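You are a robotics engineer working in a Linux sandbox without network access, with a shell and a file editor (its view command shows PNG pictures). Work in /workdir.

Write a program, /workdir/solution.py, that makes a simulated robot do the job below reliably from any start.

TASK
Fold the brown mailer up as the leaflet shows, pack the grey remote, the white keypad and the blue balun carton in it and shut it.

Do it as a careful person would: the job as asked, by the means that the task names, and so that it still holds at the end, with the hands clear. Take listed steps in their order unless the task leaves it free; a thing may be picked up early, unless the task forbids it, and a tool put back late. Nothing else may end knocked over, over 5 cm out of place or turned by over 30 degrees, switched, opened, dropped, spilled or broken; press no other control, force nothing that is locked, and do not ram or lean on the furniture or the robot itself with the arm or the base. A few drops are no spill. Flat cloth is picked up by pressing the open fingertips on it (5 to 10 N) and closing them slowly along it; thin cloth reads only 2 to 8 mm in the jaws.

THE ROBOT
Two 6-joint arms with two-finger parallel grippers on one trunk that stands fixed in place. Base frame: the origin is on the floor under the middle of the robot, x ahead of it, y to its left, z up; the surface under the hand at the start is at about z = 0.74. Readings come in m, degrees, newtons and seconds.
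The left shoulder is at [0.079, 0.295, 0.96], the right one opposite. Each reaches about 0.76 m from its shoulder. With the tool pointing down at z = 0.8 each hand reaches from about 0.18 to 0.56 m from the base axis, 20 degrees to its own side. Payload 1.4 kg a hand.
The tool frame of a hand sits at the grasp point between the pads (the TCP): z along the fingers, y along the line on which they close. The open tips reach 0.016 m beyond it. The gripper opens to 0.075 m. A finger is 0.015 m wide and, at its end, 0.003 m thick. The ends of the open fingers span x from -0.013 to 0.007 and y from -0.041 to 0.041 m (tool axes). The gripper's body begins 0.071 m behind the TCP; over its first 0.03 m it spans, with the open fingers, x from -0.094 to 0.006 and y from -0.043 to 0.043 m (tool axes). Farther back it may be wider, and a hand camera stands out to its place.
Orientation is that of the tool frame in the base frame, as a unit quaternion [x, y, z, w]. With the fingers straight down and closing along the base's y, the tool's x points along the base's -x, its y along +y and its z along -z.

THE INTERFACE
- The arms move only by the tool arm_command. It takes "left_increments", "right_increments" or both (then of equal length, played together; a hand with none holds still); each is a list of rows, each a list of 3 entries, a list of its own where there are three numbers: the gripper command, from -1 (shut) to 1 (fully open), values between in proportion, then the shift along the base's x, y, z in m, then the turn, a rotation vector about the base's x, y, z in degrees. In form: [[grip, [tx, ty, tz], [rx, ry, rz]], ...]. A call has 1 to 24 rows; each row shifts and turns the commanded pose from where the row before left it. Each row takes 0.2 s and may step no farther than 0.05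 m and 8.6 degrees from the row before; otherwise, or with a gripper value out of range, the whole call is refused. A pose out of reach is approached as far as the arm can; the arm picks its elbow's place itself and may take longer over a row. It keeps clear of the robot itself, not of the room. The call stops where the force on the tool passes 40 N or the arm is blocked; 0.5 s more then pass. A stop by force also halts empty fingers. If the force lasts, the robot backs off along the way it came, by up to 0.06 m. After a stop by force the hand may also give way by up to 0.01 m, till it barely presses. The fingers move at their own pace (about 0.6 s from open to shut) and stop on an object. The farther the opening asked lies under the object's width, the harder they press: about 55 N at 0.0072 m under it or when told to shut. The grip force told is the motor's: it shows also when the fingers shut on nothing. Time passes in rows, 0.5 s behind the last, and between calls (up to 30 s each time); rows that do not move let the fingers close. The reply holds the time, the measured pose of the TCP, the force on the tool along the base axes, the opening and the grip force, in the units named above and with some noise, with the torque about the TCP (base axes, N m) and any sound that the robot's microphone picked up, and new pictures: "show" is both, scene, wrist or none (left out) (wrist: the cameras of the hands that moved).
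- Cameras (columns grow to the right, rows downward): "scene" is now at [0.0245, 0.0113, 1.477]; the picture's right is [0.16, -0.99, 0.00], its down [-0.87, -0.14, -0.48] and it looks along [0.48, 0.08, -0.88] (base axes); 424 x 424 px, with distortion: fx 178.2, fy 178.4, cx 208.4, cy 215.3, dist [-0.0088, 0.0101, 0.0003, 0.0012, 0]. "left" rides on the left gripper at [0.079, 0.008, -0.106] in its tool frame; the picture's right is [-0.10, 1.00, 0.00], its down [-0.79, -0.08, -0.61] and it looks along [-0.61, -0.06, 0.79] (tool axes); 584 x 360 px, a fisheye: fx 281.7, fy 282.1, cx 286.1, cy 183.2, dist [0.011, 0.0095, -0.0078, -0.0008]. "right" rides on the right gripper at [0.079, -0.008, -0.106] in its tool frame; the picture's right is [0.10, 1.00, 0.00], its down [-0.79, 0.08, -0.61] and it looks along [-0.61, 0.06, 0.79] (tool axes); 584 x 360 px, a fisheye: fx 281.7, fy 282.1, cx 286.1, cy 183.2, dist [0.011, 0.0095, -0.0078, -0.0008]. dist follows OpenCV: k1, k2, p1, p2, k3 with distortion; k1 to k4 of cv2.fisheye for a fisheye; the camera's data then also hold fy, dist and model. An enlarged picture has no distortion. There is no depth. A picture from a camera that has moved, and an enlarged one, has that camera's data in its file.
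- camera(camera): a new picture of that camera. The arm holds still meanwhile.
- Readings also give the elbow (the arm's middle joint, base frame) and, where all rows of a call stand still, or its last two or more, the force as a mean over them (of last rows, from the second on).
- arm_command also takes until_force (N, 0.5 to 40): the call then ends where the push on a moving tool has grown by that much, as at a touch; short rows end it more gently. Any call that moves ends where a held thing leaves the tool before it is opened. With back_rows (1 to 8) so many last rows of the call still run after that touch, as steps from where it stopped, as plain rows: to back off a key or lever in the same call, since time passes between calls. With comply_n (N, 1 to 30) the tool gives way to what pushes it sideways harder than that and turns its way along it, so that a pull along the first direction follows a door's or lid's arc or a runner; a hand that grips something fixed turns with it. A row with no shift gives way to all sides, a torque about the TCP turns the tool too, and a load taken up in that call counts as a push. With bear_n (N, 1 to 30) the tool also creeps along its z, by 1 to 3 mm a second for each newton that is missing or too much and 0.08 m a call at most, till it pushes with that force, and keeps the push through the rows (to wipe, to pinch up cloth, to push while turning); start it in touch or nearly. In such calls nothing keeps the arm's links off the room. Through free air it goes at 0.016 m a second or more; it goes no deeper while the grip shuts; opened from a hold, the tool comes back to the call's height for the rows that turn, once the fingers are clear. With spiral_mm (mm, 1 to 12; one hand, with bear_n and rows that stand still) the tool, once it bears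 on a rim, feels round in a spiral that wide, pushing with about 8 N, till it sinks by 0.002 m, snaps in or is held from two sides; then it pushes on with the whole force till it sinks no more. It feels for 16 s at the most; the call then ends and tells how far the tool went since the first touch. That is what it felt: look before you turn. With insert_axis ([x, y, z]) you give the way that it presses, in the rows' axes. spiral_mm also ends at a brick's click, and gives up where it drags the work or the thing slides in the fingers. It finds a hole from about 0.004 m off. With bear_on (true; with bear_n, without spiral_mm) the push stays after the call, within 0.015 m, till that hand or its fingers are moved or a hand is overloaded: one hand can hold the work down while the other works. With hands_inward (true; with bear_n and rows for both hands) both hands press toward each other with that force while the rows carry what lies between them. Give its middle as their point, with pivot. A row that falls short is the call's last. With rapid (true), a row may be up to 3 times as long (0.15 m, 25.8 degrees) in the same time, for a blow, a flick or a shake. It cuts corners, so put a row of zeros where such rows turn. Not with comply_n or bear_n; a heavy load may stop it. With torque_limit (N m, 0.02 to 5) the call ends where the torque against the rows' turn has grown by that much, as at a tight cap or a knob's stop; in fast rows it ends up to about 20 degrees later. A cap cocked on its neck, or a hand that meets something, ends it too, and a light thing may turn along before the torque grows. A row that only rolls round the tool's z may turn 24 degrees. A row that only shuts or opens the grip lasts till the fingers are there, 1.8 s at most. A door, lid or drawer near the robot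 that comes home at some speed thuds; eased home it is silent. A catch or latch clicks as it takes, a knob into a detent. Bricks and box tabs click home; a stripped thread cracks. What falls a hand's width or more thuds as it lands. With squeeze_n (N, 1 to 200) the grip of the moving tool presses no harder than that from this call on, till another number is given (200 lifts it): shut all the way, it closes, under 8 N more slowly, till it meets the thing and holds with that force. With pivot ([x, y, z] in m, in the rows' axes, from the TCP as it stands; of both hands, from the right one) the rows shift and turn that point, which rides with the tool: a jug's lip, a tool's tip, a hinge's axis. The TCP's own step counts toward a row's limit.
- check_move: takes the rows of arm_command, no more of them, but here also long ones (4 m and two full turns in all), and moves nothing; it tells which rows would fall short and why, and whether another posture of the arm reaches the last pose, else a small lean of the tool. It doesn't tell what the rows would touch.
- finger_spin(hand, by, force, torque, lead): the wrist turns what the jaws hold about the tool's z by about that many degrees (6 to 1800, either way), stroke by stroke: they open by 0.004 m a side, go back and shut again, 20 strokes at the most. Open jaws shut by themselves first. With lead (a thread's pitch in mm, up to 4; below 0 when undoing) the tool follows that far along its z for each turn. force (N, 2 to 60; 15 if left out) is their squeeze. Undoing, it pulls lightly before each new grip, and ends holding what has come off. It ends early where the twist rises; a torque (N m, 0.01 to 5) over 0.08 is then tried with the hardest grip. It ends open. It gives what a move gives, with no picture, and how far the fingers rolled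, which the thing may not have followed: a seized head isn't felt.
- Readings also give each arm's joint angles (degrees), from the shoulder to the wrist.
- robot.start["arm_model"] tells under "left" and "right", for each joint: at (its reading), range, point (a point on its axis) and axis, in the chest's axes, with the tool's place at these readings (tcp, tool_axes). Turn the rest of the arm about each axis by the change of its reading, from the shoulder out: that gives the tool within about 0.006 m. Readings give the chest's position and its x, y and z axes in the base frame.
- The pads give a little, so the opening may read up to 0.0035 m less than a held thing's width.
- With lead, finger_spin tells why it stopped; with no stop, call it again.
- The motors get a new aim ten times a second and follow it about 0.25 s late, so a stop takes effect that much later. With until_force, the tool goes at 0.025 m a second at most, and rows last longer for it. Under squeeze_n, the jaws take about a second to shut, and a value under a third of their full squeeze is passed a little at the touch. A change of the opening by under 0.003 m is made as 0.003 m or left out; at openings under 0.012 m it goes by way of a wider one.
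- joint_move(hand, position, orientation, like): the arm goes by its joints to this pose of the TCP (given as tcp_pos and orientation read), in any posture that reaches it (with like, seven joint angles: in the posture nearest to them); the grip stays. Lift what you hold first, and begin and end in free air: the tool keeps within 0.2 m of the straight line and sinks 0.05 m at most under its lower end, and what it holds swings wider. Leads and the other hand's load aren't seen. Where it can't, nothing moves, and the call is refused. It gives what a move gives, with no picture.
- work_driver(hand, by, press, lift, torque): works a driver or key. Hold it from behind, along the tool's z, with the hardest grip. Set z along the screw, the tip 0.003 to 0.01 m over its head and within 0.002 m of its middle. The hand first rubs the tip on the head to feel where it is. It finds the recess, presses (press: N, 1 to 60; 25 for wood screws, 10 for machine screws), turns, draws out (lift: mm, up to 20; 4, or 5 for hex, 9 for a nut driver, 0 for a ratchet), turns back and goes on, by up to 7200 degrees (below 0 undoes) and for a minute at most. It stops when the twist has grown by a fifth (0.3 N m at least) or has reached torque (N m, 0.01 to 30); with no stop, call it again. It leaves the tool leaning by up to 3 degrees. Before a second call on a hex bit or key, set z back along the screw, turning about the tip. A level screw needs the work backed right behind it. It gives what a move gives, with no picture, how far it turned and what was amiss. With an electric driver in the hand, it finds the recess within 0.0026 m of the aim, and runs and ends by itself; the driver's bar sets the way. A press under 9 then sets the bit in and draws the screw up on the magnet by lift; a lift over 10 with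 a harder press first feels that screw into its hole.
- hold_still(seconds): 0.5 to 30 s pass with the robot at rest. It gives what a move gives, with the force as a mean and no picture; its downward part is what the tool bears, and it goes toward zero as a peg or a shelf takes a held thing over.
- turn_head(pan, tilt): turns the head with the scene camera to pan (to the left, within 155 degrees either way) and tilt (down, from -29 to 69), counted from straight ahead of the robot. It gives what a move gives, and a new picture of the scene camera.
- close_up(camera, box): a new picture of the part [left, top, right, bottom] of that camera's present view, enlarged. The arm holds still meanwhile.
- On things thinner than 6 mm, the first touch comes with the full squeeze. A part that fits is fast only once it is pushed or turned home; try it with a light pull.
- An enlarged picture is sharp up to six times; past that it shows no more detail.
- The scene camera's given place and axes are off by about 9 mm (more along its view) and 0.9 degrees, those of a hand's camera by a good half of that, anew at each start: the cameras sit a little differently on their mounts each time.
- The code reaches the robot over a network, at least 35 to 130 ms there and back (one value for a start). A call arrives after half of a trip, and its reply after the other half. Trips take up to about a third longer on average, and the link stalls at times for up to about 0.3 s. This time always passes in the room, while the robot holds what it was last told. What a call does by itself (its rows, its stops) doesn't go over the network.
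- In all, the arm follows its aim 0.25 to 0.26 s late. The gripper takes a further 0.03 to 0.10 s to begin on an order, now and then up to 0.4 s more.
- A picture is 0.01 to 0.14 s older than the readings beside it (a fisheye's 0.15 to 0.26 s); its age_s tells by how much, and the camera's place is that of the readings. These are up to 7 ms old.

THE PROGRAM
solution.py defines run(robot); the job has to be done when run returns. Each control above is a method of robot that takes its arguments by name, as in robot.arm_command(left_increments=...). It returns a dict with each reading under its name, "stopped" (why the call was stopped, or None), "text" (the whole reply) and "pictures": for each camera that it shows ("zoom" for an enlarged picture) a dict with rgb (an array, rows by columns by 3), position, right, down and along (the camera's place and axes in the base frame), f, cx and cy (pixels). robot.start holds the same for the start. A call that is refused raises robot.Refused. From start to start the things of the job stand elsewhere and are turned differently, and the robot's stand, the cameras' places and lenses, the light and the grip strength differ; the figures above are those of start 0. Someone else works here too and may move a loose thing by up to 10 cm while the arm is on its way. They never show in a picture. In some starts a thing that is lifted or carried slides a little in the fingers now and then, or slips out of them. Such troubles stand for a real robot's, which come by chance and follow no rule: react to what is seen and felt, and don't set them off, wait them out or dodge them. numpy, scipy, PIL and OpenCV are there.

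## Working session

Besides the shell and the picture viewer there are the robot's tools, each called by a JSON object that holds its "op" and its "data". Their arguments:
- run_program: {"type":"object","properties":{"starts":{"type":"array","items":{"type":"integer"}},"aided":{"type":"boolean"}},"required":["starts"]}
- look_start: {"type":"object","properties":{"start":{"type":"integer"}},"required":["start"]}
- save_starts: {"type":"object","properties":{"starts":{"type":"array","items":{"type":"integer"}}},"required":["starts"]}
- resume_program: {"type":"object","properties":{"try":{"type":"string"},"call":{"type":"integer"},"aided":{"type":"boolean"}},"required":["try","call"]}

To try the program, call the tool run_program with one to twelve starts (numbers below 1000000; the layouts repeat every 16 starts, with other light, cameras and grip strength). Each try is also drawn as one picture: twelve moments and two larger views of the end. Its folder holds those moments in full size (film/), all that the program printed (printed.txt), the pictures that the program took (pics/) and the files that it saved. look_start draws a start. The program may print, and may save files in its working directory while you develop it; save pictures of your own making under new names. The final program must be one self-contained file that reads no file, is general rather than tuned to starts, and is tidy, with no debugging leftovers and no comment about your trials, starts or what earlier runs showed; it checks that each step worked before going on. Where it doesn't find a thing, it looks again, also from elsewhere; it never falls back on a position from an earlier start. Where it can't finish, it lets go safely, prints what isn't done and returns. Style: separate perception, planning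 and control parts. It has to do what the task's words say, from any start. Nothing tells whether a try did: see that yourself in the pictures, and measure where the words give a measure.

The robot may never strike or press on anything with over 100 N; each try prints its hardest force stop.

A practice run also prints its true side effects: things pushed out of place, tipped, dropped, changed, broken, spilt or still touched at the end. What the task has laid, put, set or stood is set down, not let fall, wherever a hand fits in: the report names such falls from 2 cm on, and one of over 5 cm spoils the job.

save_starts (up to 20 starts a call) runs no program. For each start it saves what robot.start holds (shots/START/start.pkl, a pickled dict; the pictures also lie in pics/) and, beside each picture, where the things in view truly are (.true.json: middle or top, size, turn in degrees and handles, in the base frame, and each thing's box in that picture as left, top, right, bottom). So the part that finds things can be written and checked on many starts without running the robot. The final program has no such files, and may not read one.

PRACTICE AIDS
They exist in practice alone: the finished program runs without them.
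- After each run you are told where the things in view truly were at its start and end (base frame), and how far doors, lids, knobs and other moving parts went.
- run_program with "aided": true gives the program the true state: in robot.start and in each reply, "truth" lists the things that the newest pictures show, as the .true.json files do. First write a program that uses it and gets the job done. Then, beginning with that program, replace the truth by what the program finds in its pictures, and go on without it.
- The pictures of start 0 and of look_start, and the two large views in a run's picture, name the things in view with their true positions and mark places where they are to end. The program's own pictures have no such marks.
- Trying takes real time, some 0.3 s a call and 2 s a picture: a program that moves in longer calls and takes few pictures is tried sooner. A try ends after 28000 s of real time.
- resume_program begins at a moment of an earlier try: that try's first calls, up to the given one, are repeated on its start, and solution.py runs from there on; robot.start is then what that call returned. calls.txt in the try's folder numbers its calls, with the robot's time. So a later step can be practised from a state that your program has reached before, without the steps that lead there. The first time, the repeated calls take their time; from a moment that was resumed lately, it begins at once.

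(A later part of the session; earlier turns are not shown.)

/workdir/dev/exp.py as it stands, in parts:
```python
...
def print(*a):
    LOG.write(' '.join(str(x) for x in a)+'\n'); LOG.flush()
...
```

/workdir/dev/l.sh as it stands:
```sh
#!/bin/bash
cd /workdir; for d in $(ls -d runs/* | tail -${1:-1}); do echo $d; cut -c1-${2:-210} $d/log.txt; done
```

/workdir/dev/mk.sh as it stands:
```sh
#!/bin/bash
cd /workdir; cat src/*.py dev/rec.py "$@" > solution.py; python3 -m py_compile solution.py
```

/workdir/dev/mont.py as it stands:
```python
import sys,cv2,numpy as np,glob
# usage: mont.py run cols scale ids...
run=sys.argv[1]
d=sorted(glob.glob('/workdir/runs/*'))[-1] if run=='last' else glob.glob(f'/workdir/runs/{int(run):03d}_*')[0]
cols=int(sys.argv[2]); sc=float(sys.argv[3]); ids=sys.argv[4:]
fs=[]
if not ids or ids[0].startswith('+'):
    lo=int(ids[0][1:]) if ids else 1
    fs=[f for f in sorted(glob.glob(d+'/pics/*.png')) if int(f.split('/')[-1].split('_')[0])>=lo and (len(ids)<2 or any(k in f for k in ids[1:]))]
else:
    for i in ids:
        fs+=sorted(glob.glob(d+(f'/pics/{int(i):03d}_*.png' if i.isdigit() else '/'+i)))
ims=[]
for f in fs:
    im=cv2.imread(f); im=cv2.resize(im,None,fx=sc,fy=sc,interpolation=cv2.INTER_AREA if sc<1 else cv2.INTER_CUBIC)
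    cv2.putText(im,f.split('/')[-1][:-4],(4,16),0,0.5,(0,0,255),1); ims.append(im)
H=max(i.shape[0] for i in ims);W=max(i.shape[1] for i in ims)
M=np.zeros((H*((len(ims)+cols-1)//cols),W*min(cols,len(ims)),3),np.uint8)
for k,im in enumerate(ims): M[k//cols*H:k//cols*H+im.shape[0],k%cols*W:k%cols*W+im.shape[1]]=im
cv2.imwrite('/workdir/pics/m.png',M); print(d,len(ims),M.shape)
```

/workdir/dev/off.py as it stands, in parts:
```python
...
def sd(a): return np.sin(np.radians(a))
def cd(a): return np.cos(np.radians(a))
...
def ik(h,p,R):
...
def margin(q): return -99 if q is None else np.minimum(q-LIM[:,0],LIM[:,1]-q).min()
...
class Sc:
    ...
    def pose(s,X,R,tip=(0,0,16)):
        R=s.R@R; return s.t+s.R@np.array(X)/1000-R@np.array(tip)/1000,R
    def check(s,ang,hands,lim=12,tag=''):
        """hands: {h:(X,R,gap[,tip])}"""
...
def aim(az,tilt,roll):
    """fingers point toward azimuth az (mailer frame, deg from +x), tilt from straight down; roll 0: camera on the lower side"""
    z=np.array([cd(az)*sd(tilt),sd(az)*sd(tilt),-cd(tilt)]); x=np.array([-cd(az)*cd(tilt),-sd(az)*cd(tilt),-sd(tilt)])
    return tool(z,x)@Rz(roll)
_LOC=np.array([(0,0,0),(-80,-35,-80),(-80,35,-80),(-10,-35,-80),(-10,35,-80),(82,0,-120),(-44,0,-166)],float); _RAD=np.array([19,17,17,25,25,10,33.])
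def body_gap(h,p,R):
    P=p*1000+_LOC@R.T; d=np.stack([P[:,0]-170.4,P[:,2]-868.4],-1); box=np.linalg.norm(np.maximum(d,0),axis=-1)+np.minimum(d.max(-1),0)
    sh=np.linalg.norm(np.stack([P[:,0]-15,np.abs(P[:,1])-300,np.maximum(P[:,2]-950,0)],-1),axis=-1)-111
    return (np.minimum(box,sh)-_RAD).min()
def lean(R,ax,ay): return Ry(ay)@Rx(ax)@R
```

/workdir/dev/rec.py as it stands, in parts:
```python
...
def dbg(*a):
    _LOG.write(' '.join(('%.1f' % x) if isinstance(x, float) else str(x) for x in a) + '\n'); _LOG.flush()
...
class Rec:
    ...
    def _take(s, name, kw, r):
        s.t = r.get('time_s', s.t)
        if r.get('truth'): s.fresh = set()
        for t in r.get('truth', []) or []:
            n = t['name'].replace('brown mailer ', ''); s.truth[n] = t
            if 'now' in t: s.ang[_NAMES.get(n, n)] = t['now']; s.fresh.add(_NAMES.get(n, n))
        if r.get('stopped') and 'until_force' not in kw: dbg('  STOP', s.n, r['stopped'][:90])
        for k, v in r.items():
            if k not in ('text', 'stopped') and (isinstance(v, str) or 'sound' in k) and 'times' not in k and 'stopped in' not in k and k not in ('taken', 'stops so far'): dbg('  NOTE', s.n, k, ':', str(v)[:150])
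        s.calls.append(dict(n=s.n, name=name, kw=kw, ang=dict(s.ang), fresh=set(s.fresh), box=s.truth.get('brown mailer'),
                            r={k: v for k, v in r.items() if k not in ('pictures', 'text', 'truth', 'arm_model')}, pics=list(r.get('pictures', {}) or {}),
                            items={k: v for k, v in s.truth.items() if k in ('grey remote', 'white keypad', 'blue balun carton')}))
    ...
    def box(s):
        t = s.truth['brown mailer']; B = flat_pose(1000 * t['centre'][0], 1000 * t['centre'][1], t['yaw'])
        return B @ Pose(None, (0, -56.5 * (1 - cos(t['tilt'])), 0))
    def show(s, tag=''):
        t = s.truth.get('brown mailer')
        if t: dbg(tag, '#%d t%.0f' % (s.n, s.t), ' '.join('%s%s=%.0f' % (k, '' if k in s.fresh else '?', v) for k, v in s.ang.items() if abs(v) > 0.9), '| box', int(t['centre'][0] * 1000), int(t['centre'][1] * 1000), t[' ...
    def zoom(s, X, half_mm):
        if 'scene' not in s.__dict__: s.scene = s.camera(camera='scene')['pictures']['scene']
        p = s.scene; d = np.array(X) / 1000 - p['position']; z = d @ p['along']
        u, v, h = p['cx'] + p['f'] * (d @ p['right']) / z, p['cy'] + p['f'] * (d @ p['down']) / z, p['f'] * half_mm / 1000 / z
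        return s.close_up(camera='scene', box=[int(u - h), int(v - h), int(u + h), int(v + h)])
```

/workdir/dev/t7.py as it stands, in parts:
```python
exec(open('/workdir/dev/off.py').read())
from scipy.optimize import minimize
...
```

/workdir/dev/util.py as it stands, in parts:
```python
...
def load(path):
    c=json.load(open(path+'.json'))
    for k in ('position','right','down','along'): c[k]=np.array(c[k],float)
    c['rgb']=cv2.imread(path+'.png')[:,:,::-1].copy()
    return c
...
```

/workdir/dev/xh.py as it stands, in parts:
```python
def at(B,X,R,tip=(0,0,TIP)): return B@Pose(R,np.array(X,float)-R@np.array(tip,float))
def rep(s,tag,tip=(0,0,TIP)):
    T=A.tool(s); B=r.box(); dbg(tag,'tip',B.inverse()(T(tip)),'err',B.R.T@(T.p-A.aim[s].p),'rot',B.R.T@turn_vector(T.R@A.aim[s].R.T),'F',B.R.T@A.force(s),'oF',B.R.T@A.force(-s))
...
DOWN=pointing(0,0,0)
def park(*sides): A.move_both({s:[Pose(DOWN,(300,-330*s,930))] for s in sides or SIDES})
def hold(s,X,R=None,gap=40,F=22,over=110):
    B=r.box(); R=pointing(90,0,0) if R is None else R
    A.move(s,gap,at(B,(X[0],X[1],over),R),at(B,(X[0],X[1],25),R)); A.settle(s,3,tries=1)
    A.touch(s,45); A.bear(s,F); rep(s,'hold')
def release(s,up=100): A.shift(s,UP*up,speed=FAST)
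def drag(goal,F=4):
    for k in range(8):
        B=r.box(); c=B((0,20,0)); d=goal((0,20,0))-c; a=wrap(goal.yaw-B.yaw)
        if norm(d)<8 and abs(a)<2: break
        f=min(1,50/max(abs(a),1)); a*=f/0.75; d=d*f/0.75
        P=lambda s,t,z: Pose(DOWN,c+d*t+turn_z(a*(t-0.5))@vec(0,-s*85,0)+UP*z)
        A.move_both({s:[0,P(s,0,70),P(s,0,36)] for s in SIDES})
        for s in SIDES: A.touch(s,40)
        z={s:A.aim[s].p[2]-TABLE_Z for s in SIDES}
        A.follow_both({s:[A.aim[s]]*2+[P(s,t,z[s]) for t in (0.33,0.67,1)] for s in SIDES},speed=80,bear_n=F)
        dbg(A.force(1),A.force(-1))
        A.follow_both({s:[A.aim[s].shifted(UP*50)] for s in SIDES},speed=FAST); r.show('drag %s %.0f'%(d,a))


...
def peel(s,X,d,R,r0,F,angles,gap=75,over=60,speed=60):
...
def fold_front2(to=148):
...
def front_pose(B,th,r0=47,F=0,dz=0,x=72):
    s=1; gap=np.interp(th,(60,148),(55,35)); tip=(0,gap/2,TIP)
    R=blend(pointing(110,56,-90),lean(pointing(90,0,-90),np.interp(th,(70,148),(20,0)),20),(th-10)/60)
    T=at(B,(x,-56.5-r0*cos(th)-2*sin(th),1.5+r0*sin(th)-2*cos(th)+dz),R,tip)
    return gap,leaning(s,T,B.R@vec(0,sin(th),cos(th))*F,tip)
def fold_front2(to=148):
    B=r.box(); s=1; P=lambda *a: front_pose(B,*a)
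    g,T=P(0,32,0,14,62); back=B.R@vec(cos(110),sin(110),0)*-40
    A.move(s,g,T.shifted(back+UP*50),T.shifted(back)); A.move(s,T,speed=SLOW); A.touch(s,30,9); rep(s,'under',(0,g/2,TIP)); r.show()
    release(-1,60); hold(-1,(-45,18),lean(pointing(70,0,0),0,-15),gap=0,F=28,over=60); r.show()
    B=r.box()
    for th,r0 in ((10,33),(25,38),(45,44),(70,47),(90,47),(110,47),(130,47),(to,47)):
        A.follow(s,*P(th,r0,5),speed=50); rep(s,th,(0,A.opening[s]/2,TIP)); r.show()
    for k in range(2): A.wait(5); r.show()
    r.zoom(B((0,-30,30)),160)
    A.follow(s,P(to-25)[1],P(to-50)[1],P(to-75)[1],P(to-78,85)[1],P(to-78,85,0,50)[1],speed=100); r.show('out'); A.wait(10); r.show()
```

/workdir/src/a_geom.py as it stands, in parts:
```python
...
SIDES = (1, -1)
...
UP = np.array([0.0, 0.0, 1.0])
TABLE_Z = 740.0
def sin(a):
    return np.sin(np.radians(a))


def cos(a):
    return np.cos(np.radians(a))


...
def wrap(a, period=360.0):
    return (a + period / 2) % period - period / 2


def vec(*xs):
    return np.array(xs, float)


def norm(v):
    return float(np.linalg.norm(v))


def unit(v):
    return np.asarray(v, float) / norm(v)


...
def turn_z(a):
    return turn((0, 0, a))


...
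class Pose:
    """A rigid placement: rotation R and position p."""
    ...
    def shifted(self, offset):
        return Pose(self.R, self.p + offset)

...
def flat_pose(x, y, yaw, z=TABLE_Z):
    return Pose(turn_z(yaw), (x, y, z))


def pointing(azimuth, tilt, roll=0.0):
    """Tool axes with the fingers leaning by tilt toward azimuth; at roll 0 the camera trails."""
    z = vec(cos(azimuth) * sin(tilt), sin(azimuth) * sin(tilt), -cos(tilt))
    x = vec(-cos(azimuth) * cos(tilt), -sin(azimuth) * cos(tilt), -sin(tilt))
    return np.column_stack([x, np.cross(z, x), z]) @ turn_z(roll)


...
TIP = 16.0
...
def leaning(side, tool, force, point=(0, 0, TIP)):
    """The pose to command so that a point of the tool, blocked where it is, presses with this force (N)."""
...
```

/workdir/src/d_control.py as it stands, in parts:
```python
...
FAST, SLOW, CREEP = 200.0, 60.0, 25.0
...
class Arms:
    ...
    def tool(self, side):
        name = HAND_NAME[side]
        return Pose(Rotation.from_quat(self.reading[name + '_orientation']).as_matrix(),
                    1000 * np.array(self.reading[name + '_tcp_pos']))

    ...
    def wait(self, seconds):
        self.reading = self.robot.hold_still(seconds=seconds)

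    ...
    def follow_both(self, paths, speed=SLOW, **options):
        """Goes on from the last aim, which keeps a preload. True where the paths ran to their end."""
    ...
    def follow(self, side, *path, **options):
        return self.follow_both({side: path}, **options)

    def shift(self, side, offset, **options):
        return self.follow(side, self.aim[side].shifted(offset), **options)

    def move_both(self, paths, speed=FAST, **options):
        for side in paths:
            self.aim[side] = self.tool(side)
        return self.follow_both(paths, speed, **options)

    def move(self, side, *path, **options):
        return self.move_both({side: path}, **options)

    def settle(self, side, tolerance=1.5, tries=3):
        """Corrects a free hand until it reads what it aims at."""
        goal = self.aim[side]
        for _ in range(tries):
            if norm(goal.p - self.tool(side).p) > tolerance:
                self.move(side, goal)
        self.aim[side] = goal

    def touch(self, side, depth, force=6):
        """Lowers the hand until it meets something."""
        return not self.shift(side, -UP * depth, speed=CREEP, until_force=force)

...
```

```bash
cd /workdir; python3 - <<'E'
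import pickle,numpy as np
np.set_printoptions(precision=3,suppress=True)
for c in pickle.load(open('/workdir/runs/043_start8/rec.pkl','rb'))[55:66]:
    r=c['r']; print(c['n'],r.get('right_tcp_pos'),r.get('right_joint angles'),r.get('right_elbow'),r.get('right_ft_force'),r.get('stopped'))
E
ls runs/043_start8/film; python3 dev/mont.py last 2 0.8 'film/08*' 'film/09*'
```

```text
55 [0.3846, -0.0768, 0.9025] [38.5, 19.7, 0.0, 99.3, 48.5, 84.9, -73.5] [0.1451, -0.232, 1.2089] [3.9, 3.2, 1.0] None
56 [0.3419, -0.1255, 0.7753] [38.7, 38.9, 0.0, 166.5, -79.1, 88.8, -89.9] [0.2051, -0.1837, 1.1649] [0.1, 0.4, 1.7] None
57 [0.3861, -0.0894, 0.8] [39.0, 36.4, 0.0, 157.2, -73.6, 89.3, -90.1] [0.197, -0.1889, 1.173] [-1.3, 0.7, -5.4] None
58 [0.384, -0.0921, 0.7672] [39.0, 46.3, 0.0, 155.2, -80.1, 89.3, -90.3] [0.224, -0.1671, 1.1421] [-0.6, -0.3, 17.6] stopped in row 6 (right hand): the force on the tool changed by as much as was asked (forearm on the robot's body); the commanded pose now lies on the row's line, as far along as the tool got
59 [0.3858, -0.0902, 0.7721] [39.1, 46.2, 0.0, 155.2, -81.4, 89.5, -90.3] [0.2241, -0.1671, 1.1431] [0.2, 0.7, 5.9] stopped in row 2 (right hand): the arm was blocked (forearm on the robot's body); the commanded pose is now the measured one
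60 [0.3859, -0.0902, 0.7721] [39.0, 46.2, 0.0, 155.2, -81.3, 89.5, -90.3] [0.2229, -0.1669, 1.1428] [0.3, -0.3, 6.4] None
61 [0.3859, -0.0902, 0.7721] [39.0, 46.2, 0.0, 155.2, -81.3, 89.5, -90.3] [0.2229, -0.1669, 1.1428] [-0.6, -0.2, 5.8] None
62 [0.385, -0.0909, 0.7702] [39.0, 46.1, 0.0, 155.2, -80.6, 89.4, -90.3] [0.2229, -0.1669, 1.1428] [0.6, 0.9, 0.4] stopped in row 5 (left hand): the force on the tool changed by as much as was asked; the commanded pose now lies on the row's line, as far along as the tool got
63 [0.3814, -0.0936, 0.7627] [39.0, 46.1, 0.0, 155.2, -78.7, 89.3, -89.7] [0.2229, -0.1669, 1.1428] [1.7, -0.4, 0.1] None
64 [0.3771, -0.1059, 0.7748] [36.3, 40.3, 0.0, 158.5, -74.7, 85.8, -91.6] [0.214, -0.187, 1.1609] [-1.6, 1.5, -10.9] None
65 [0.3834, -0.1078, 0.79] [34.9, 26.1, 0.0, 154.7, -49.8, 84.4, -87.8] [0.1721, -0.2219, 1.197] [-2.4, 0.1, -8.3] None
00_0s.png
01_10s.png
02_22s.png
03_34s.png
04_46s.png
05_58s.png
06_77s.png
07_89s.png
08_102s.png
09_115s.png
10_129s.png
11_146s.png
/workdir/runs/043_start8 2 (320, 1024, 3)
```

View /workdir/pics/m.png

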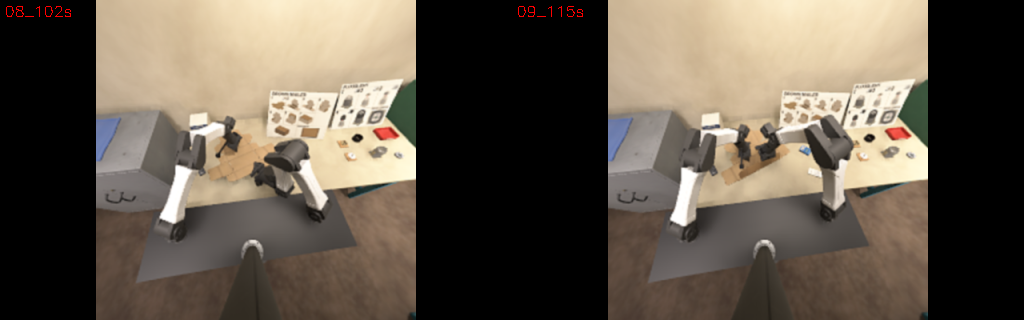

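```bash
cd /workdir; python3 - <<'E'
s=open('/workdir/dev/off.py').read()
s=s.replace("    P=p*1000+_LOC@R.T; d=","    P=p*1000+_LOC@R.T; q,j=ik(h,p,R)\n    if q is None: return 99\n    P=np.vstack([P,j['J4']*1000,(j['W']-0.035*j['x0'])*1000,(j['J4']*0.8+j['E']*0.2)*1000]); d=").replace("10,33.])","10,33.,42,35,40])")
open('/workdir/dev/off.py','w').write(s)
s=open('/workdir/dev/rec.py').read()
s=s.replace("and 'stopped in' not in k","and 'stopped in' not in k and 'so far' not in k")
open('/workdir/dev/rec.py','w').write(s)
E
cat > dev/t6.py <<'E'
exec(open('/workdir/dev/off.py').read())
for cx,cy,yaw in ((0.441,-0.008,-70),(0.45,0.02,-65),(0.45,0.05,-65),(0.45,0.0,-55)):
 S=Sc(cx,cy,yaw); print(cx,cy,yaw)
 for tilt in (45,50,56):
  o=[]
  for az in (80,95,110,125):
    R=aim(az,tilt,-90); d=np.array([cd(az),sd(az),0]); tip=(0,-np.sign(R[2,1])*27,16); X=np.array([62,-90,0.]); back=35/sd(az)
    o.append('%d:%.0f/%.0f(%.0f)'%(az,body_gap('right',*S.pose(X,R,tip)),body_gap('right',*S.pose(X-d*back+[0,0,12],R,tip)),margin(ik('right',*S.pose(X,R,tip))[0])))
  print(tilt,*o)
E
python3 dev/t6.py
```

```text
0.441 -0.008 -70
45 80:57/32(36) 95:48/32(29) 110:48/40(25) 125:57/54(12)
50 80:37/16(33) 95:29/18(26) 110:28/28(22) 125:39/36(12)
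56 80:13/-1(30) 95:4/2(21) 110:4/7(14) 125:16/14(13)
0.45 0.02 -65
45 80:65/46(41) 95:59/50(34) 110:62/55(23) 125:75/69(8)
50 80:45/31(37) 95:39/33(31) 110:43/36(24) 125:58/51(8)
56 80:20/15(34) 95:15/10(24) 110:19/12(20) 125:37/29(10)
0.45 0.05 -65
45 80:67/46(47) 95:61/50(40) 110:63/56(26) 125:75/69(11)
50 80:48/31(44) 95:41/35(36) 110:44/37(27) 125:58/51(12)
56 80:24/15(40) 95:18/12(29) 110:22/13(24) 125:38/29(13)
0.45 0.0 -55
45 80:69/58(34) 95:70/60(24) 110:82/75(8) 125:107/106(-10)
50 80:48/38(31) 95:50/41(24) 110:64/57(9) 125:93/92(-9)
56 80:24/14(24) 95:27/16(20) 110:43/34(10) 125:76/75(-8)
```

```bash
cd /workdir; cat > dev/t6.py <<'E'
exec(open('/workdir/dev/off.py').read())
S=Sc(0.445,0.01,-66)
H1=((30,-8,3),lean(aim(180,0,0),10,8),0); H2=((160,10,3),lean(aim(90,0,0),0,25),0)
for roll in (-90,180):
  for th,az,tilt,d in ((16,15,52,30),(40,5,52,22),(70,-20,52,6),(100,-25,50,5),(120,-25,48,5),(145,-20,45,5)):
    X=(-112,56.5+132*cd(th)+d*sd(th),132*sd(th)-d*cd(th))
    S.check({'front':84,'back':th},{'left':(X,aim(az,tilt,roll),0),'right':H1 if th<=100 else H2},tag=str((roll,th)))
E
python3 dev/t6.py
```

```text
(-90, 16) | l q[-4 57 93 -7 50 49] finger/wingL:0 | r q[ 39  50  85  33  85 -74] tip/base:0 rail/front:12 | arms 123 (cam,rail)
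(-90, 40) | l q[-4 50 88 13 45 38] tip/wingL:2 finger/wingL:-0 | r q[ 39  50  85  33  85 -74] tip/base:0 rail/front:12 | arms 143 (cam,rail)
(-90, 70) | l q[ 0 51 71 53 38  6] tip/wingL:-1 finger/wingL:1 | r q[ 39  50  85  33  85 -74] tip/base:0 rail/front:12 | arms 104 (tip,rail)
(-90, 100) | l q[ 4 39 89 48 40  5] tip/wingL:-1 | r q[ 39  50  85  33  85 -74] tip/base:0 rail/front:12 wrist/lid:2 wrist/tuck:-1 | arms 66 (tip,rail)
(-90, 120) | l q[  8  32 103  37  43  11] tip/wingL:-0 | r UNREACH tip/outerR:-1 tip/topR:2 | arms 267 (tip,rail)
(-90, 145) | l q[ 13  26 122  16  47  23] tip/wingL:-0 | r UNREACH tip/outerR:-1 tip/topR:2 | arms 272 (tip,rail)
(180, 16) | l q[ -3  57 108 -21  50 139] LIMIT finger/table:-21 finger/wingL:0 rail/table:-13 | r q[ 39  50  85  33  85 -74] tip/base:0 rail/front:12 | arms 166 (rail,rail)
(180, 40) | l q[ -4  47 105   0  44 127] LIMIT tip/wingL:2 finger/wingL:-0 | r q[ 39  50  85  33  85 -74] tip/base:0 rail/front:12 | arms 162 (rail,rail)
(180, 70) | l q[-4 46 89 45 38 91] tip/wingL:-0 finger/wingL:-0 | r q[ 39  50  85  33  85 -74] tip/base:0 rail/front:12 | arms 105 (tip,rail)
(180, 100) | l q[  1  35 104  41  40  89] tip/wingL:1 | r q[ 39  50  85  33  85 -74] tip/base:0 rail/front:12 wrist/lid:2 wrist/tuck:-1 | arms 64 (tip,rail)
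(180, 120) | l q[  4  29 117  30  42  95] tip/wingL:1 | r UNREACH tip/outerR:-1 tip/topR:2 | arms 267 (tip,rail)
(180, 145) | l q[ 10  25 135   7  47 109] tip/wingL:-1 | r UNREACH tip/outerR:-1 tip/topR:2 | arms 271 (tip,rail)
```

```bash
cd /workdir; cat > dev/t6.py <<'E'
exec(open('/workdir/dev/off.py').read())
S=Sc(0.445,0.01,-66)
for H2 in (((165,-10,3),lean(aim(90,0,0),15,22),0),((172,0,3),lean(aim(90,0,0),20,18),0),((165,0,3),lean(aim(180,38,0),10,0),0)):
  for th in (95,115,135,146):
    S.check({'front':84,'back':th},{'right':H2},tag=str((th)),lim=20)
E
python3 dev/t6.py
```

```text
95 | r q[11 56 76 38 66 -8] tip/outerR:-1 tip/topR:-0 tip/innerR:3 rail/wingR:19
115 | r q[11 56 76 38 66 -8] tip/outerR:-1 tip/topR:-0 tip/innerR:3 rail/wingR:15
135 | r q[11 56 76 38 66 -8] tip/outerR:-1 tip/topR:-0 tip/innerR:3 rail/wingR:10
146 | r q[11 56 76 38 66 -8] tip/outerR:-1 tip/topR:-0 tip/innerR:3
95 | r q[11 53 82 29 69 -6] tip/outerR:3 tip/topR:-1 tip/innerR:-1 rail/wingR:19
115 | r q[11 53 82 29 69 -6] tip/outerR:3 tip/topR:-1 tip/innerR:-1 rail/wingR:15
135 | r q[11 53 82 29 69 -6] tip/outerR:3 tip/topR:-1 tip/innerR:-1 rail/wingR:10
146 | r q[11 53 82 29 69 -6] tip/outerR:3 tip/topR:-1 tip/innerR:-1
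95 | r q[   9   57   74   50   51 -109] tip/outerR:-0 tip/topR:-1 tip/innerR:-1
115 | r q[   9   57   74   50   51 -109] tip/outerR:-0 tip/topR:-1 tip/innerR:-1 finger/wingR:-1 rail/wingR:2
135 | r q[   9   57   74   50   51 -109] tip/outerR:-0 tip/topR:-1 tip/innerR:-1 finger/wingR:0 rail/wingR:11
146 | r q[   9   57   74   50   51 -109] tip/outerR:-0 tip/topR:-1 tip/innerR:-1
```

```bash
cd /workdir; sed -i 's/R=blend(pointing(110,56,-90)/R=blend(pointing(105,50,-90)/; s/back=B.R@vec(cos(110),sin(110),0)\*-40/back=B.R@vec(cos(105),sin(105),0)*-38/' dev/xh.py
cat >> dev/xh.py <<'E'
def drag(goal,F=4):
    for k in range(8):
        B=r.box(); c=B((0,20,0)); d=goal((0,20,0))-c; a=wrap(goal.yaw-B.yaw)
        if norm(d)<9 and abs(a)<3: break
        f=min(1,50/max(abs(a),1)); a*=f; d=d*f
        P=lambda s,t,z: Pose(DOWN,c+d*t+turn_z(a*(t-0.5))@vec(0,-s*85,0)+UP*z)
        A.move_both({s:[0,P(s,0,70),P(s,0,36)] for s in SIDES})
        for s in SIDES: A.touch(s,40)
        A.follow_both({s:[A.aim[s]]*2 for s in SIDES},bear_n=F)
        z={s:A.aim[s].p[2]-TABLE_Z for s in SIDES}; off={s:A.tool(s).p-P(s,0,z[s]).p for s in SIDES}
        A.follow_both({s:[P(s,t,z[s]) for t in (0.33,0.67,1)] for s in SIDES},speed=80,bear_n=F)
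        for j in range(2):
            e={s:(P(s,1,0).p+off[s]-A.tool(s).p)*vec(1,1,0) for s in SIDES}; dbg('  lag',e[1],e[-1])
            A.follow_both({s:[A.aim[s].shifted(e[s])] for s in SIDES},speed=80,bear_n=F)
        A.follow_both({s:[A.aim[s].shifted(UP*5+(A.tool(s).p-A.aim[s].p)*vec(0.7,0.7,0)),A.tool(s).shifted(UP*50)] for s in SIDES},speed=FAST); r.show('drag %s %.0f'%(d,a))
def back_pose(B,th,F=0,r0=132,x=-112,more=0):
    az,tilt,d=[np.interp(th,(16,40,70,100,145),v) for v in ((15,5,-20,-25,-20),(52,52,52,50,45),(30,22,6,5,5))]; d+=more
    T=at(B,(x,56.5+r0*cos(th)+d*sin(th),r0*sin(th)-d*cos(th)),pointing(az,tilt,-90))
    return leaning(-1,T,B.R@vec(0,-sin(th),cos(th))*F)
def fold_back():
    s=-1; release(-1,80); park(-1)
    hold(1,(30,-8),lean(pointing(180,0,0),10,8),gap=0,F=24,over=110); B=r.box(); P=lambda *a,**k: back_pose(B,*a,**k)
    A.move(s,0,P(16,x=-165).shifted(UP*80),P(16,x=-165)); A.move(s,P(16),speed=SLOW); r.show('under'); rep(s,'')
    for th in (30,45,60,75,90,100):
        A.follow(s,P(th,2.5),speed=80); rep(s,th); r.show()
    A.wait(6); r.zoom(B((0,30,60)),200)
    A.follow(s,P(80),P(60),P(48),speed=100); r.show('back off')
    release(1,110); hold(1,(185,0),lean(pointing(90,0,0),18,20),gap=0,F=24,over=110); B=r.box()
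    for th in (60,75,90,105,120,135,147):
        A.follow(s,P(th,2.5),speed=80); rep(s,th); r.show()
    A.wait(10); r.show(); r.zoom(B((0,0,60)),200)
    A.follow(s,P(125),P(105),P(85),P(75),P(75,x=-190),speed=100); r.show('out'); A.wait(5); r.show()
E
cat > dev/x5.py <<'E'
def body():
    park(); r.camera(camera='scene')
    drag(flat_pose(446,15,-66)); park(1)
    hold(-1,(-15,92),lean(pointing(30,0,0),0,-25),gap=0,F=26,over=60)
    for tilt,F in ((7,13),(4,13),(7,15)):
        ok=peel(1,(45,-123),(0,1),lean(pointing(90,tilt,-90),0,8),179.5,F,angles=(2,5,10,16,24,32,44),over=70)
        if ok: A.wait(6); r.show()
        A.shift(1,r.box().R@vec(0,-50,20),speed=FAST); r.show('let go')
        if ok: break
    fold_front2(145)
    fold_back()
    park(-1); r.zoom(r.box()((0,0,60)),200)
E
dev/mk.sh dev/xh.py dev/x5.py
```

```text
(no output)
```

{"op": "run_program", "data": {"starts": [8], "aided": true}}

```text
start 8: the program ran to its end; ended at 189 s after 104 calls; force stops 0; side effects: spares box right inner is still touched; picture: runs/044_start8/film.png
truly, at the start (base frame, m): brown mailer middle [0.404, -0.056, 0.741], turned -81.0 degrees; grey remote middle [0.433, 0.285, 0.748], turned -63.0 degrees; brown mailer inside top [0.408, -0.055, 0.743], turned -81.0 degrees; white keypad middle [0.31, -0.368, 0.748], turned 151.0 degrees; blue balun carton middle [0.486, -0.356, 0.748], turned 136.0 degrees; brown mailer left front ear middle [0.298, 0.049, 0.741], turned to -0.0 degrees (shut 90.0, open 0.0); brown mailer right front ear middle [0.334, -0.188, 0.741], turned to -0.0 degrees (shut 90.0, open 0.0); brown mailer left outer wall middle [0.384, 0.075, 0.741], turned to -0.0 degrees (shut 90.0, open 0.0); brown mailer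 left wall top middle [0.378, 0.111, 0.741], turned to 0.0 degrees (shut 90.0, open 0.0); brown mailer front wall middle [0.315, -0.069, 0.741], turned to 0.0 degrees (shut 90.0, open 0.0); brown mailer right wall top middle [0.429, -0.223, 0.741], turned to 0.0 degrees (shut 90.0, open 0.0); brown mailer right inner wall middle [0.435, -0.259, 0.741], turned to 0.0 degrees (shut 90.0, open 0.0); brown mailer left inner wall middle [0.372, 0.147, 0.741], turned to 0.0 degrees (shut 90.0, open 0.0); brown mailer right outer wall middle [0.424, -0.186, 0.741], turned to -0.0 degrees (shut 90.0, open 0.0); brown mailer left back ear middle [0.473, 0.076, 0.741], turned to 0.0 degrees (shut 90.0, open 0.0); brown mailer right back ear middle [0.509, -0.161, 0.741], turned to 0.0 degrees (shut 90.0, open 0.0)
truly, at the end (base frame, m): brown mailer middle [0.47, 0.009, 0.742], turned -67.0 degrees; grey remote middle [0.432, 0.288, 0.748], turned -66.0 degrees; brown mailer inside top [0.474, 0.011, 0.743], turned -67.0 degrees; white keypad middle [0.31, -0.368, 0.748], turned 151.0 degrees; blue balun carton middle [0.486, -0.356, 0.748], turned 136.0 degrees; brown mailer right inner wall middle [0.551, -0.179, 0.741], turned to 0.9 degrees (shut 90.0, open 0.0); brown mailer right wall top middle [0.537, -0.146, 0.741], turned to -0.8 degrees (shut 90.0, open 0.0); brown mailer right outer wall middle [0.522, -0.112, 0.741], turned to -0.0 degrees (shut 90.0, open 0.0); brown mailer right front ear middle [0.461, -0.125, 0.773], turned to -0.6 degrees (shut 90.0, open 0.0); brown mailer right back ear middle [0.598, -0.066, 0.75], turned to 0.1 degrees (shut 90.0, open 0.0); brown mailer right lid wing middle [0.675, -0.024, 0.771], turned to 0.1 degrees (shut 90.0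, open 0.0); brown mailer front wall middle [0.414, -0.015, 0.774], turned to 81.8 degrees (shut 90.0, open 0.0); brown mailer back wall middle [0.552, 0.044, 0.75], turned to 14.4 degrees (shut 90.0, open 0.0); brown mailer left inner wall middle [0.389, 0.198, 0.742], turned to 0.0 degrees (shut 90.0, open 0.0); brown mailer lid middle [0.631, 0.078, 0.771], turned to -1.0 degrees (shut 90.0, open 0.0); brown mailer left wall top middle [0.403, 0.164, 0.742], turned to -0.0 degrees (shut 90.0, open 0.0)
truly, parts that move: brown mailer left front ear turns from 90 (shut) to 0 (open) degrees: -0 at the start, -7.3 to -0 on the way, -0.6 at the end; brown mailer right front ear turns from 90 (shut) to 0 (open) degrees: -0 at the start, -7.3 to -0 on the way, -0.6 at the end; brown mailer left outer wall turns from 90 (shut) to 0 (open) degrees: -0 at the start, -0 to 2.6 on the way, 0 at the end; brown mailer left wall top turns from 90 (shut) to 0 (open) degrees: 0 at the start, 0 to 0 on the way, -0 at the end; brown mailer front wall turns from 90 (shut) to 0 (open) degrees: 0 at the start, 0 to 138.5 on the way, 81.8 at the end; brown mailer right wall top turns from 90 (shut) to 0 (open) degrees: 0 at the start, -0.8 to 0 on the way, -0.8 at the end; brown mailer right inner wall turns from 90 (shut) to 0 (open) degrees: 0 at the start, 0 to 0.9 on the way, 0.9 at the end; brown mailer left inner wall turns from 90 (shut) to 0 (open) degrees: 0 at the start, 0 to 0 on the way, 0 at the end
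```

```bash
cd /workdir; dev/l.sh 1 150 | grep -v '^[0-9]* tip'
```

```text
runs/044_start8
  lag [-4.9  1.6 -0. ] [ 4.8  8.8 -0. ]
  lag [-3.4  0.6 -0. ] [ 0.5  0.2 -0. ]
drag [40.5 76.   0. ] 15 #11 t16  | box 425 -20 -75.0 
  lag [ 5.3  6.3 -0. ] [ 0.1  9.4 -0. ]
  lag [-5.4 -4.  -0. ] [-0.3  1.9 -0. ]
drag [20. 38.  0.] 9 #19 t26  | box 436 -2 -71.0 
  lag [ 8.3  7.2 -0. ] [-0.7 10.4 -0. ]
  lag [-9.4 -5.4 -0. ] [-1.   2.1 -0. ]
drag [ 9.4 18.6  0. ] 5 #27 t36  | box 442 7 -69.0 
  lag [ 6.3  5.8 -0. ] [-2.4  5.8 -0. ]
  lag [ 1.   1.2 -0. ] [-2.4  3.7 -0. ]
drag [3.6 9.  0. ] 3 #35 t46  | box 443 8 -68.0 
hold tip [-11.1  89.7   3.4] err [ 2.9 -2.2 -5.3] rot [-1.3  1.2 -0.2] F [-10.8  -2.4  26.3] oF [-0.1  1.2  0.6]
peel F 13 [  45.2 -130.5   -1.1] [  44.9 -125.2   -0.3] [ 47.9 -74.3 122.5] sink 1.7
 #45 t67 outerL=2 front=7 outerR=2 back=40 | box 458 12 -68.0 tilt 41
 #46 t74 outerL=2 front=7 outerR=2 back=40 | box 459 12 -68.0 tilt 41
let go #47 t75 outerL=2 outerR?=2 back=12 | box 447 7 -68.0 tilt 12
under tip [ 61.1 -81.3 -11. ] err [-0.3  5.8  5.6] rot [ 2.   0.4 -0.4] F [-0.9 -1.1  4.1] oF [-8.3 -1.8 27.7]
 #50 t80 outerL=3 front=1 outerR=2 back=17 | box 448 7 -68.0 tilt 17
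hold tip [-41.9  19.    1.9] err [  1.3  -2.2 -10.7] rot [-1.2  1.2 -0.1] F [-8.4  0.4 26.5] oF [ 0.5  0.4 -0.5]
 #55 t87 front=21 back=17 | box 447 5 -67.0 
 #56 t88 front=34 back=17 | box 449 4 -66.0 
 #57 t89 front=42 back=16 | box 452 4 -64.0 
 #58 t90 front=57 back=16 | box 454 3 -63.0 
 #59 t91 front=81 back=16 | box 454 3 -63.0 
 #60 t92 front=93 back=16 | box 454 3 -63.0 
 #61 t93 front=111 back=16 | box 454 3 -63.0 
 #62 t94 front=129 back=16 | box 455 3 -63.0 
 #63 t96 fearL=-5 fearR=-5 front=138 back=16 | box 455 3 -63.0 
 #64 t101 fearL=-7 fearR=-7 front=138 back=16 | box 455 3 -63.0 
 #65 t107 fearL=-7 fearR=-7 front=138 back=16 | box 455 3 -63.0 
out #68 t109 front=82 back=16 | box 455 3 -63.0 
 #69 t120 front=82 back=16 | box 455 2 -63.0 
hold tip [28.5 -6.1 -5.8] err [ 0.4 -0.5 -4.5] rot [-0.7 -1.2 -0. ] F [ -1.5 -11.9  26.7] oF [ 0.7  0.4 -0.3]
under #77 t134 front=82 back=18 wingL=2 | box 462 4 -65.0 
 #78 t136 front=82 back=28 wingL=10 lid=2 | box 465 4 -67.0 
 #79 t137 front=82 back=35 wingL=23 lid=3 | box 467 5 -67.0 
 #80 t138 front=82 back=43 wingL=39 lid=5 | box 467 5 -67.0 
 #81 t139 front=82 back=13 wingL=23 lid?=5 | box 467 5 -67.0 
 #82 t140 front=82 back=13 wingL?=23 lid?=5 | box 467 5 -67.0 
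 #83 t142 front=82 back=13 wingL?=23 lid?=5 | box 467 5 -67.0 
back off #86 t150 front=82 back=13 wingL=23 lid=-1 | box 467 5 -67.0 
hold tip [180.4   4.3  -1.7] err [-4.   4.3 -3.9] rot [-0.7  0.5 -0.5] F [  5.  -11.3  23.8] oF [ 0.7 -0.4 -0.2]
 #92 t161 front?=82 back=14 wingL=23 lid=-1 | box 470 8 -67.0 
 #93 t162 front?=82 back=14 wingL=23 lid=-1 | box 470 8 -67.0 
 #94 t163 front?=82 back?=14 wingL=23 lid?=-1 | box 470 8 -67.0 
 #95 t164 front?=82 back?=14 wingL=23 lid?=-1 | box 470 8 -67.0 
 #96 t165 front=82 back?=14 wingL?=23 lid?=-1 | box 470 8 -67.0 
 #97 t167 front=82 back?=14 wingL?=23 lid?=-1 | box 470 8 -67.0 
 #98 t168 front=82 back?=14 wingL?=23 lid?=-1 | box 470 8 -67.0 
 #99 t178 front=82 back?=14 wingL?=23 lid?=-1 | box 470 9 -67.0 
out #101 t182 front?=82 back?=14 wingL=23 lid?=-1 | box 470 9 -67.0 
 #102 t187 front?=82 back?=14 wingL=23 lid?=-1 | box 470 9 -67.0 
```

```bash
cd /workdir; cat >> dev/xh.py <<'E'
def hold(s,X,R=None,gap=0,F=22,over=110):
    B=r.box(); R=pointing(90,0,0) if R is None else R
    A.move(s,gap,at(B,(X[0],X[1],over),R),at(B,(X[0],X[1],25),R)); A.settle(s,3,tries=1)
    A.touch(s,45,9); T=A.tool(s); T=Pose(B.R@R,T((0,0,TIP))-B.R@R@(0,0,TIP))
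    A.follow(s,leaning(s,T,-UP*F*0.5),leaning(s,T,-UP*F),speed=30); rep(s,'lean')
    A.follow(s,*[A.aim[s]]*2,bear_n=(F-3)*-R[2,2],bear_on=True); rep(s,'hold'); r.show()
def jaws(z,y):
    z=unit(z); y=unit(y-z*(y@z)); return np.column_stack([np.cross(y,z),y,z])
def lid_pose(B,th,F=0,r0=122,x=-68,gap=60,low=0):
    n=vec(0,-sin(th),cos(th)); z=pointing(np.interp(th,(16,60,100),(12,-5,-12)),60,0)[:,2]; R=jaws(z,n)
    d=max(2,-(z@n)/z[0]*(87+x))+low; tip=(0,-gap/2,TIP)
    return leaning(-1,at(B,vec(x,56.5+r0*cos(th),r0*sin(th))-n*d,R,tip),B.R@n*F,tip)
def back_pose(B,th,F=0,r0=118,x=-72,more=0):
    az,tilt,d=[np.interp(th,(55,75,100,145),v) for v in ((-22,-28,-25,-20),(58,55,50,45),(8,5,5,5))]; d+=more
    T=at(B,(x,56.5+r0*cos(th)+d*sin(th),r0*sin(th)-d*cos(th)),pointing(az,tilt,-90))
    return leaning(-1,T,B.R@vec(0,-sin(th),cos(th))*F)
def fold_back():
    s=-1; release(-1,80); park(-1)
    hold(1,(30,-8),lean(pointing(180,0,0),10,8),gap=0,F=24,over=110); B=r.box(); P=lambda *a,**k: lid_pose(B,*a,**k)
    A.move(s,60,P(16,x=-165,low=18).shifted(UP*80),P(16,x=-165,low=18)); A.move(s,P(16,x=-110,low=18),P(16,1),speed=SLOW); r.show('under')
    for th in (30,45,60,75,90,100):
        A.follow(s,P(th,2.5),speed=80); rep(s,th); r.show()
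    A.wait(6); r.zoom(B((0,30,60)),200)
    A.follow(s,P(80),P(60),P(50),P(50,x=-180),speed=100); r.show('back off')
    release(1,110); hold(1,(185,0),lean(pointing(90,0,0),18,20),gap=0,F=24,over=110); B=r.box(); P=lambda *a,**k: back_pose(B,*a,**k)
    A.move(s,0,P(50,x=-180,more=10),P(50,more=10))
    for th in (60,75,90,105,120,135,145):
        A.follow(s,P(th,2.5),speed=80); rep(s,th); r.show()
    A.wait(10); r.show(); r.zoom(B((0,0,60)),200)
    A.follow(s,P(125),P(105),P(85),P(75),P(75,x=-190),speed=100); r.show('out'); A.wait(5); r.show()
E
cat > dev/x5.py <<'E'
def body():
    fold_back()
    park(-1); r.zoom(r.box()((0,0,60)),200)
E
dev/mk.sh dev/xh.py dev/x5.py
cat > dev/t6.py <<'E'
exec(open('/workdir/dev/off.py').read())
S=Sc(0.455,0.003,-63)
def jaws(z,y):
    z=z/np.linalg.norm(z); y=y-z*(y@z); y/=np.linalg.norm(y); return np.column_stack([np.cross(y,z),y,z])
for th in (16,45,75,100):
    n=np.array([0,-sd(th),cd(th)]); z=aim(np.interp(th,(16,60,100),(12,-5,-12)),60,0)[:,2]; d=max(2,-(z@n)/z[0]*19)
    S.check({'front':84,'back':th,'wingL':max(0,np.degrees(np.arcsin(-z@n)))},{'left':(np.array([-68,56.5+122*cd(th),122*sd(th)])-n*d,jaws(z,n),60,(0,-30,16))},tag=str(th))
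for th in (50,75,145):
    az,tilt,d=[np.interp(th,(55,75,100,145),v) for v in ((-22,-28,-25,-20),(58,55,50,45),(8,5,5,5))]
    S.check({'front':84,'back':th,'wingL':12},{'left':((-72,56.5+118*cd(th)+d*sd(th),118*sd(th)-d*cd(th)),aim(az,tilt,-90),0)},tag=str(th))
E
python3 dev/t6.py
```

```text
16 | l q[  10   49  118  -39   56 -132] LIMIT tip/lid:-1 tip/wingL:-1 finger/lid:2 finger/bearL:1 finger/wingL:-1 rail/wingL:6
45 | l q[   7   39  121  -26   45 -175] LIMIT tip/lid:-1 tip/wingL:-1 finger/lid:2 finger/wingL:-1 rail/wingL:3
75 | l q[  7  32 127 -16  39 152] LIMIT tip/lid:1 tip/wingL:1 finger/lid:1 finger/wingL:0 rail/wingL:6
100 | l q[  9  30 132 -18  38 129] LIMIT tip/lid:0 tip/wingL:4 rail/wingL:8
50 | l q[ 1 66 54 50 33 12] tip/lid:-0 tip/wingL:0 finger/lid:2 finger/wingL:-0
75 | l q[ 5 58 62 54 35  7] tip/lid:-1 tip/wingL:1 finger/lid:3 finger/wingL:3
145 | l q[ 18  33 114  10  50  33] tip/lid:0
```

```bash
cd /workdir; sed -i 's/R=jaws(z,n)$/R=jaws(z,-n)/; s/+low; tip=(0,-gap\/2,TIP)/+low; tip=(0,gap\/2,TIP)/' dev/xh.py; sed -i 's/jaws(z,n),60,(0,-30,16)/jaws(z,-n),60,(0,30,16)/' dev/t6.py; python3 dev/t6.py | head -4; dev/mk.sh dev/xh.py dev/x5.py
```

```text
16 | l q[  4  53  97 -19  50  43] tip/lid:-0 tip/wingL:-0 finger/lid:3 finger/wingL:-0 rail/wingL:6
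45 | l q[  6  40 101  -5  44   4] tip/lid:-1 tip/wingL:-1 finger/lid:0 finger/wingL:-1 rail/wingL:3
75 | l q[ 11  27 113  -1  42 -24] tip/lid:1 tip/wingL:1 finger/lid:0 finger/tuck:0 finger/wingL:0 rail/wingL:8
100 | l q[ 16  19 126  -7  42 -42] tip/lid:0 rail/wingL:8
```

{"op": "resume_program", "data": {"try": "044_start8", "call": 69, "aided": true}}

```text
start 8: the program ran to its end; ended at 196 s after 40 calls; force stops 0; side effects: spares box right inner is still touched; picture: runs/045_start8/film.png
truly, at the start (base frame, m): brown mailer middle [0.404, -0.056, 0.741], turned -81.0 degrees; grey remote middle [0.433, 0.285, 0.748], turned -63.0 degrees; brown mailer inside top [0.408, -0.055, 0.743], turned -81.0 degrees; white keypad middle [0.31, -0.368, 0.748], turned 151.0 degrees; blue balun carton middle [0.486, -0.356, 0.748], turned 136.0 degrees; brown mailer left front ear middle [0.298, 0.049, 0.741], turned to -0.0 degrees (shut 90.0, open 0.0); brown mailer right front ear middle [0.334, -0.188, 0.741], turned to -0.0 degrees (shut 90.0, open 0.0); brown mailer left outer wall middle [0.384, 0.075, 0.741], turned to -0.0 degrees (shut 90.0, open 0.0); brown mailer left wall top middle [0.378, 0.111, 0.741], turned to 0.0 degrees (shut 90.0, open 0.0); brown mailer front wall middle [0.315, -0.069, 0.741], turned to 0.0 degrees (shut 90.0, open 0.0); brown mailer right wall top middle [0.429, -0.223, 0.741], turned to 0.0 degrees (shut 90.0, open 0.0); brown mailer right inner wall middle [0.435, -0.259, 0.741], turned to 0.0 degrees (shut 90.0, open 0.0); brown mailer left inner wall middle [0.372, 0.147, 0.741], turned to 0.0 degrees (shut 90.0, open 0.0); brown mailer right outer wall middle [0.424, -0.186, 0.741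], turned to -0.0 degrees (shut 90.0, open 0.0); brown mailer left back ear middle [0.473, 0.076, 0.741], turned to 0.0 degrees (shut 90.0, open 0.0); brown mailer right back ear middle [0.509, -0.161, 0.741], turned to 0.0 degrees (shut 90.0, open 0.0)
truly, at the end (base frame, m): brown mailer middle [0.46, 0.003, 0.741], turned -65.0 degrees; grey remote middle [0.432, 0.288, 0.748], turned -66.0 degrees; brown mailer inside top [0.464, 0.005, 0.743], turned -65.0 degrees; white keypad middle [0.31, -0.368, 0.748], turned 151.0 degrees; blue balun carton middle [0.486, -0.356, 0.748], turned 136.0 degrees; brown mailer right inner wall middle [0.546, -0.183, 0.741], turned to 0.9 degrees (shut 90.0, open 0.0); brown mailer right wall top middle [0.531, -0.15, 0.741], turned to -0.8 degrees (shut 90.0, open 0.0); brown mailer right outer wall middle [0.516, -0.117, 0.741], turned to -0.0 degrees (shut 90.0, open 0.0); brown mailer right front ear middle [0.455, -0.132, 0.773], turned to -0.6 degrees (shut 90.0, open 0.0); brown mailer right back ear middle [0.566, -0.08, 0.773], turned to -0.9 degrees (shut 90.0, open 0.0); brown mailer right lid wing middle [0.568, -0.071, 0.863], turned to 0.1 degrees (shut 90.0, open 0.0); brown mailer front wall middle [0.405, -0.023, 0.774], turned to 81.9 degrees (shut 90.0, open 0.0); brown mailer back wall middle [0.516, 0.029, 0.775], turned to 82.4 degrees (shut 90.0, open 0.0); brown mailer lid middle [0.521, 0.031, 0.863], turned to 6.2 degrees (shut 90.0, open 0.0); brown mailer left inner wall middle [0.374, 0.189, 0.742], turned to 0.0 degrees (shut 90.0, open 0.0); brown mailer left wall top middle [0.39, 0.156, 0.742], turned to 0.0 degrees (shut 90.0, open 0.0)
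truly, parts that move: brown mailer left front ear turns from 90 (shut) to 0 (open) degrees: -0 at the start, -7.3 to -0 on the way, -0.6 at the end; brown mailer right front ear turns from 90 (shut) to 0 (open) degrees: -0 at the start, -7.3 to -0 on the way, -0.6 at the end; brown mailer left outer wall turns from 90 (shut) to 0 (open) degrees: -0 at the start, -0 to 2.6 on the way, -0 at the end; brown mailer left wall top turns from 90 (shut) to 0 (open) degrees: 0 at the start, 0 to 0 on the way, 0 at the end; brown mailer front wall turns from 90 (shut) to 0 (open) degrees: 0 at the start, 0 to 138.5 on the way, 81.9 at the end; brown mailer right wall top turns from 90 (shut) to 0 (open) degrees: 0 at the start, -0.8 to 0 on the way, -0.8 at the end; brown mailer right inner wall turns from 90 (shut) to 0 (open) degrees: 0 at the start, 0 to 1 on the way, 0.9 at the end; brown mailer left inner wall turns from 90 (shut) to 0 (open) degrees: 0 at the start, 0 to 0 on the way, 0 at the end
```

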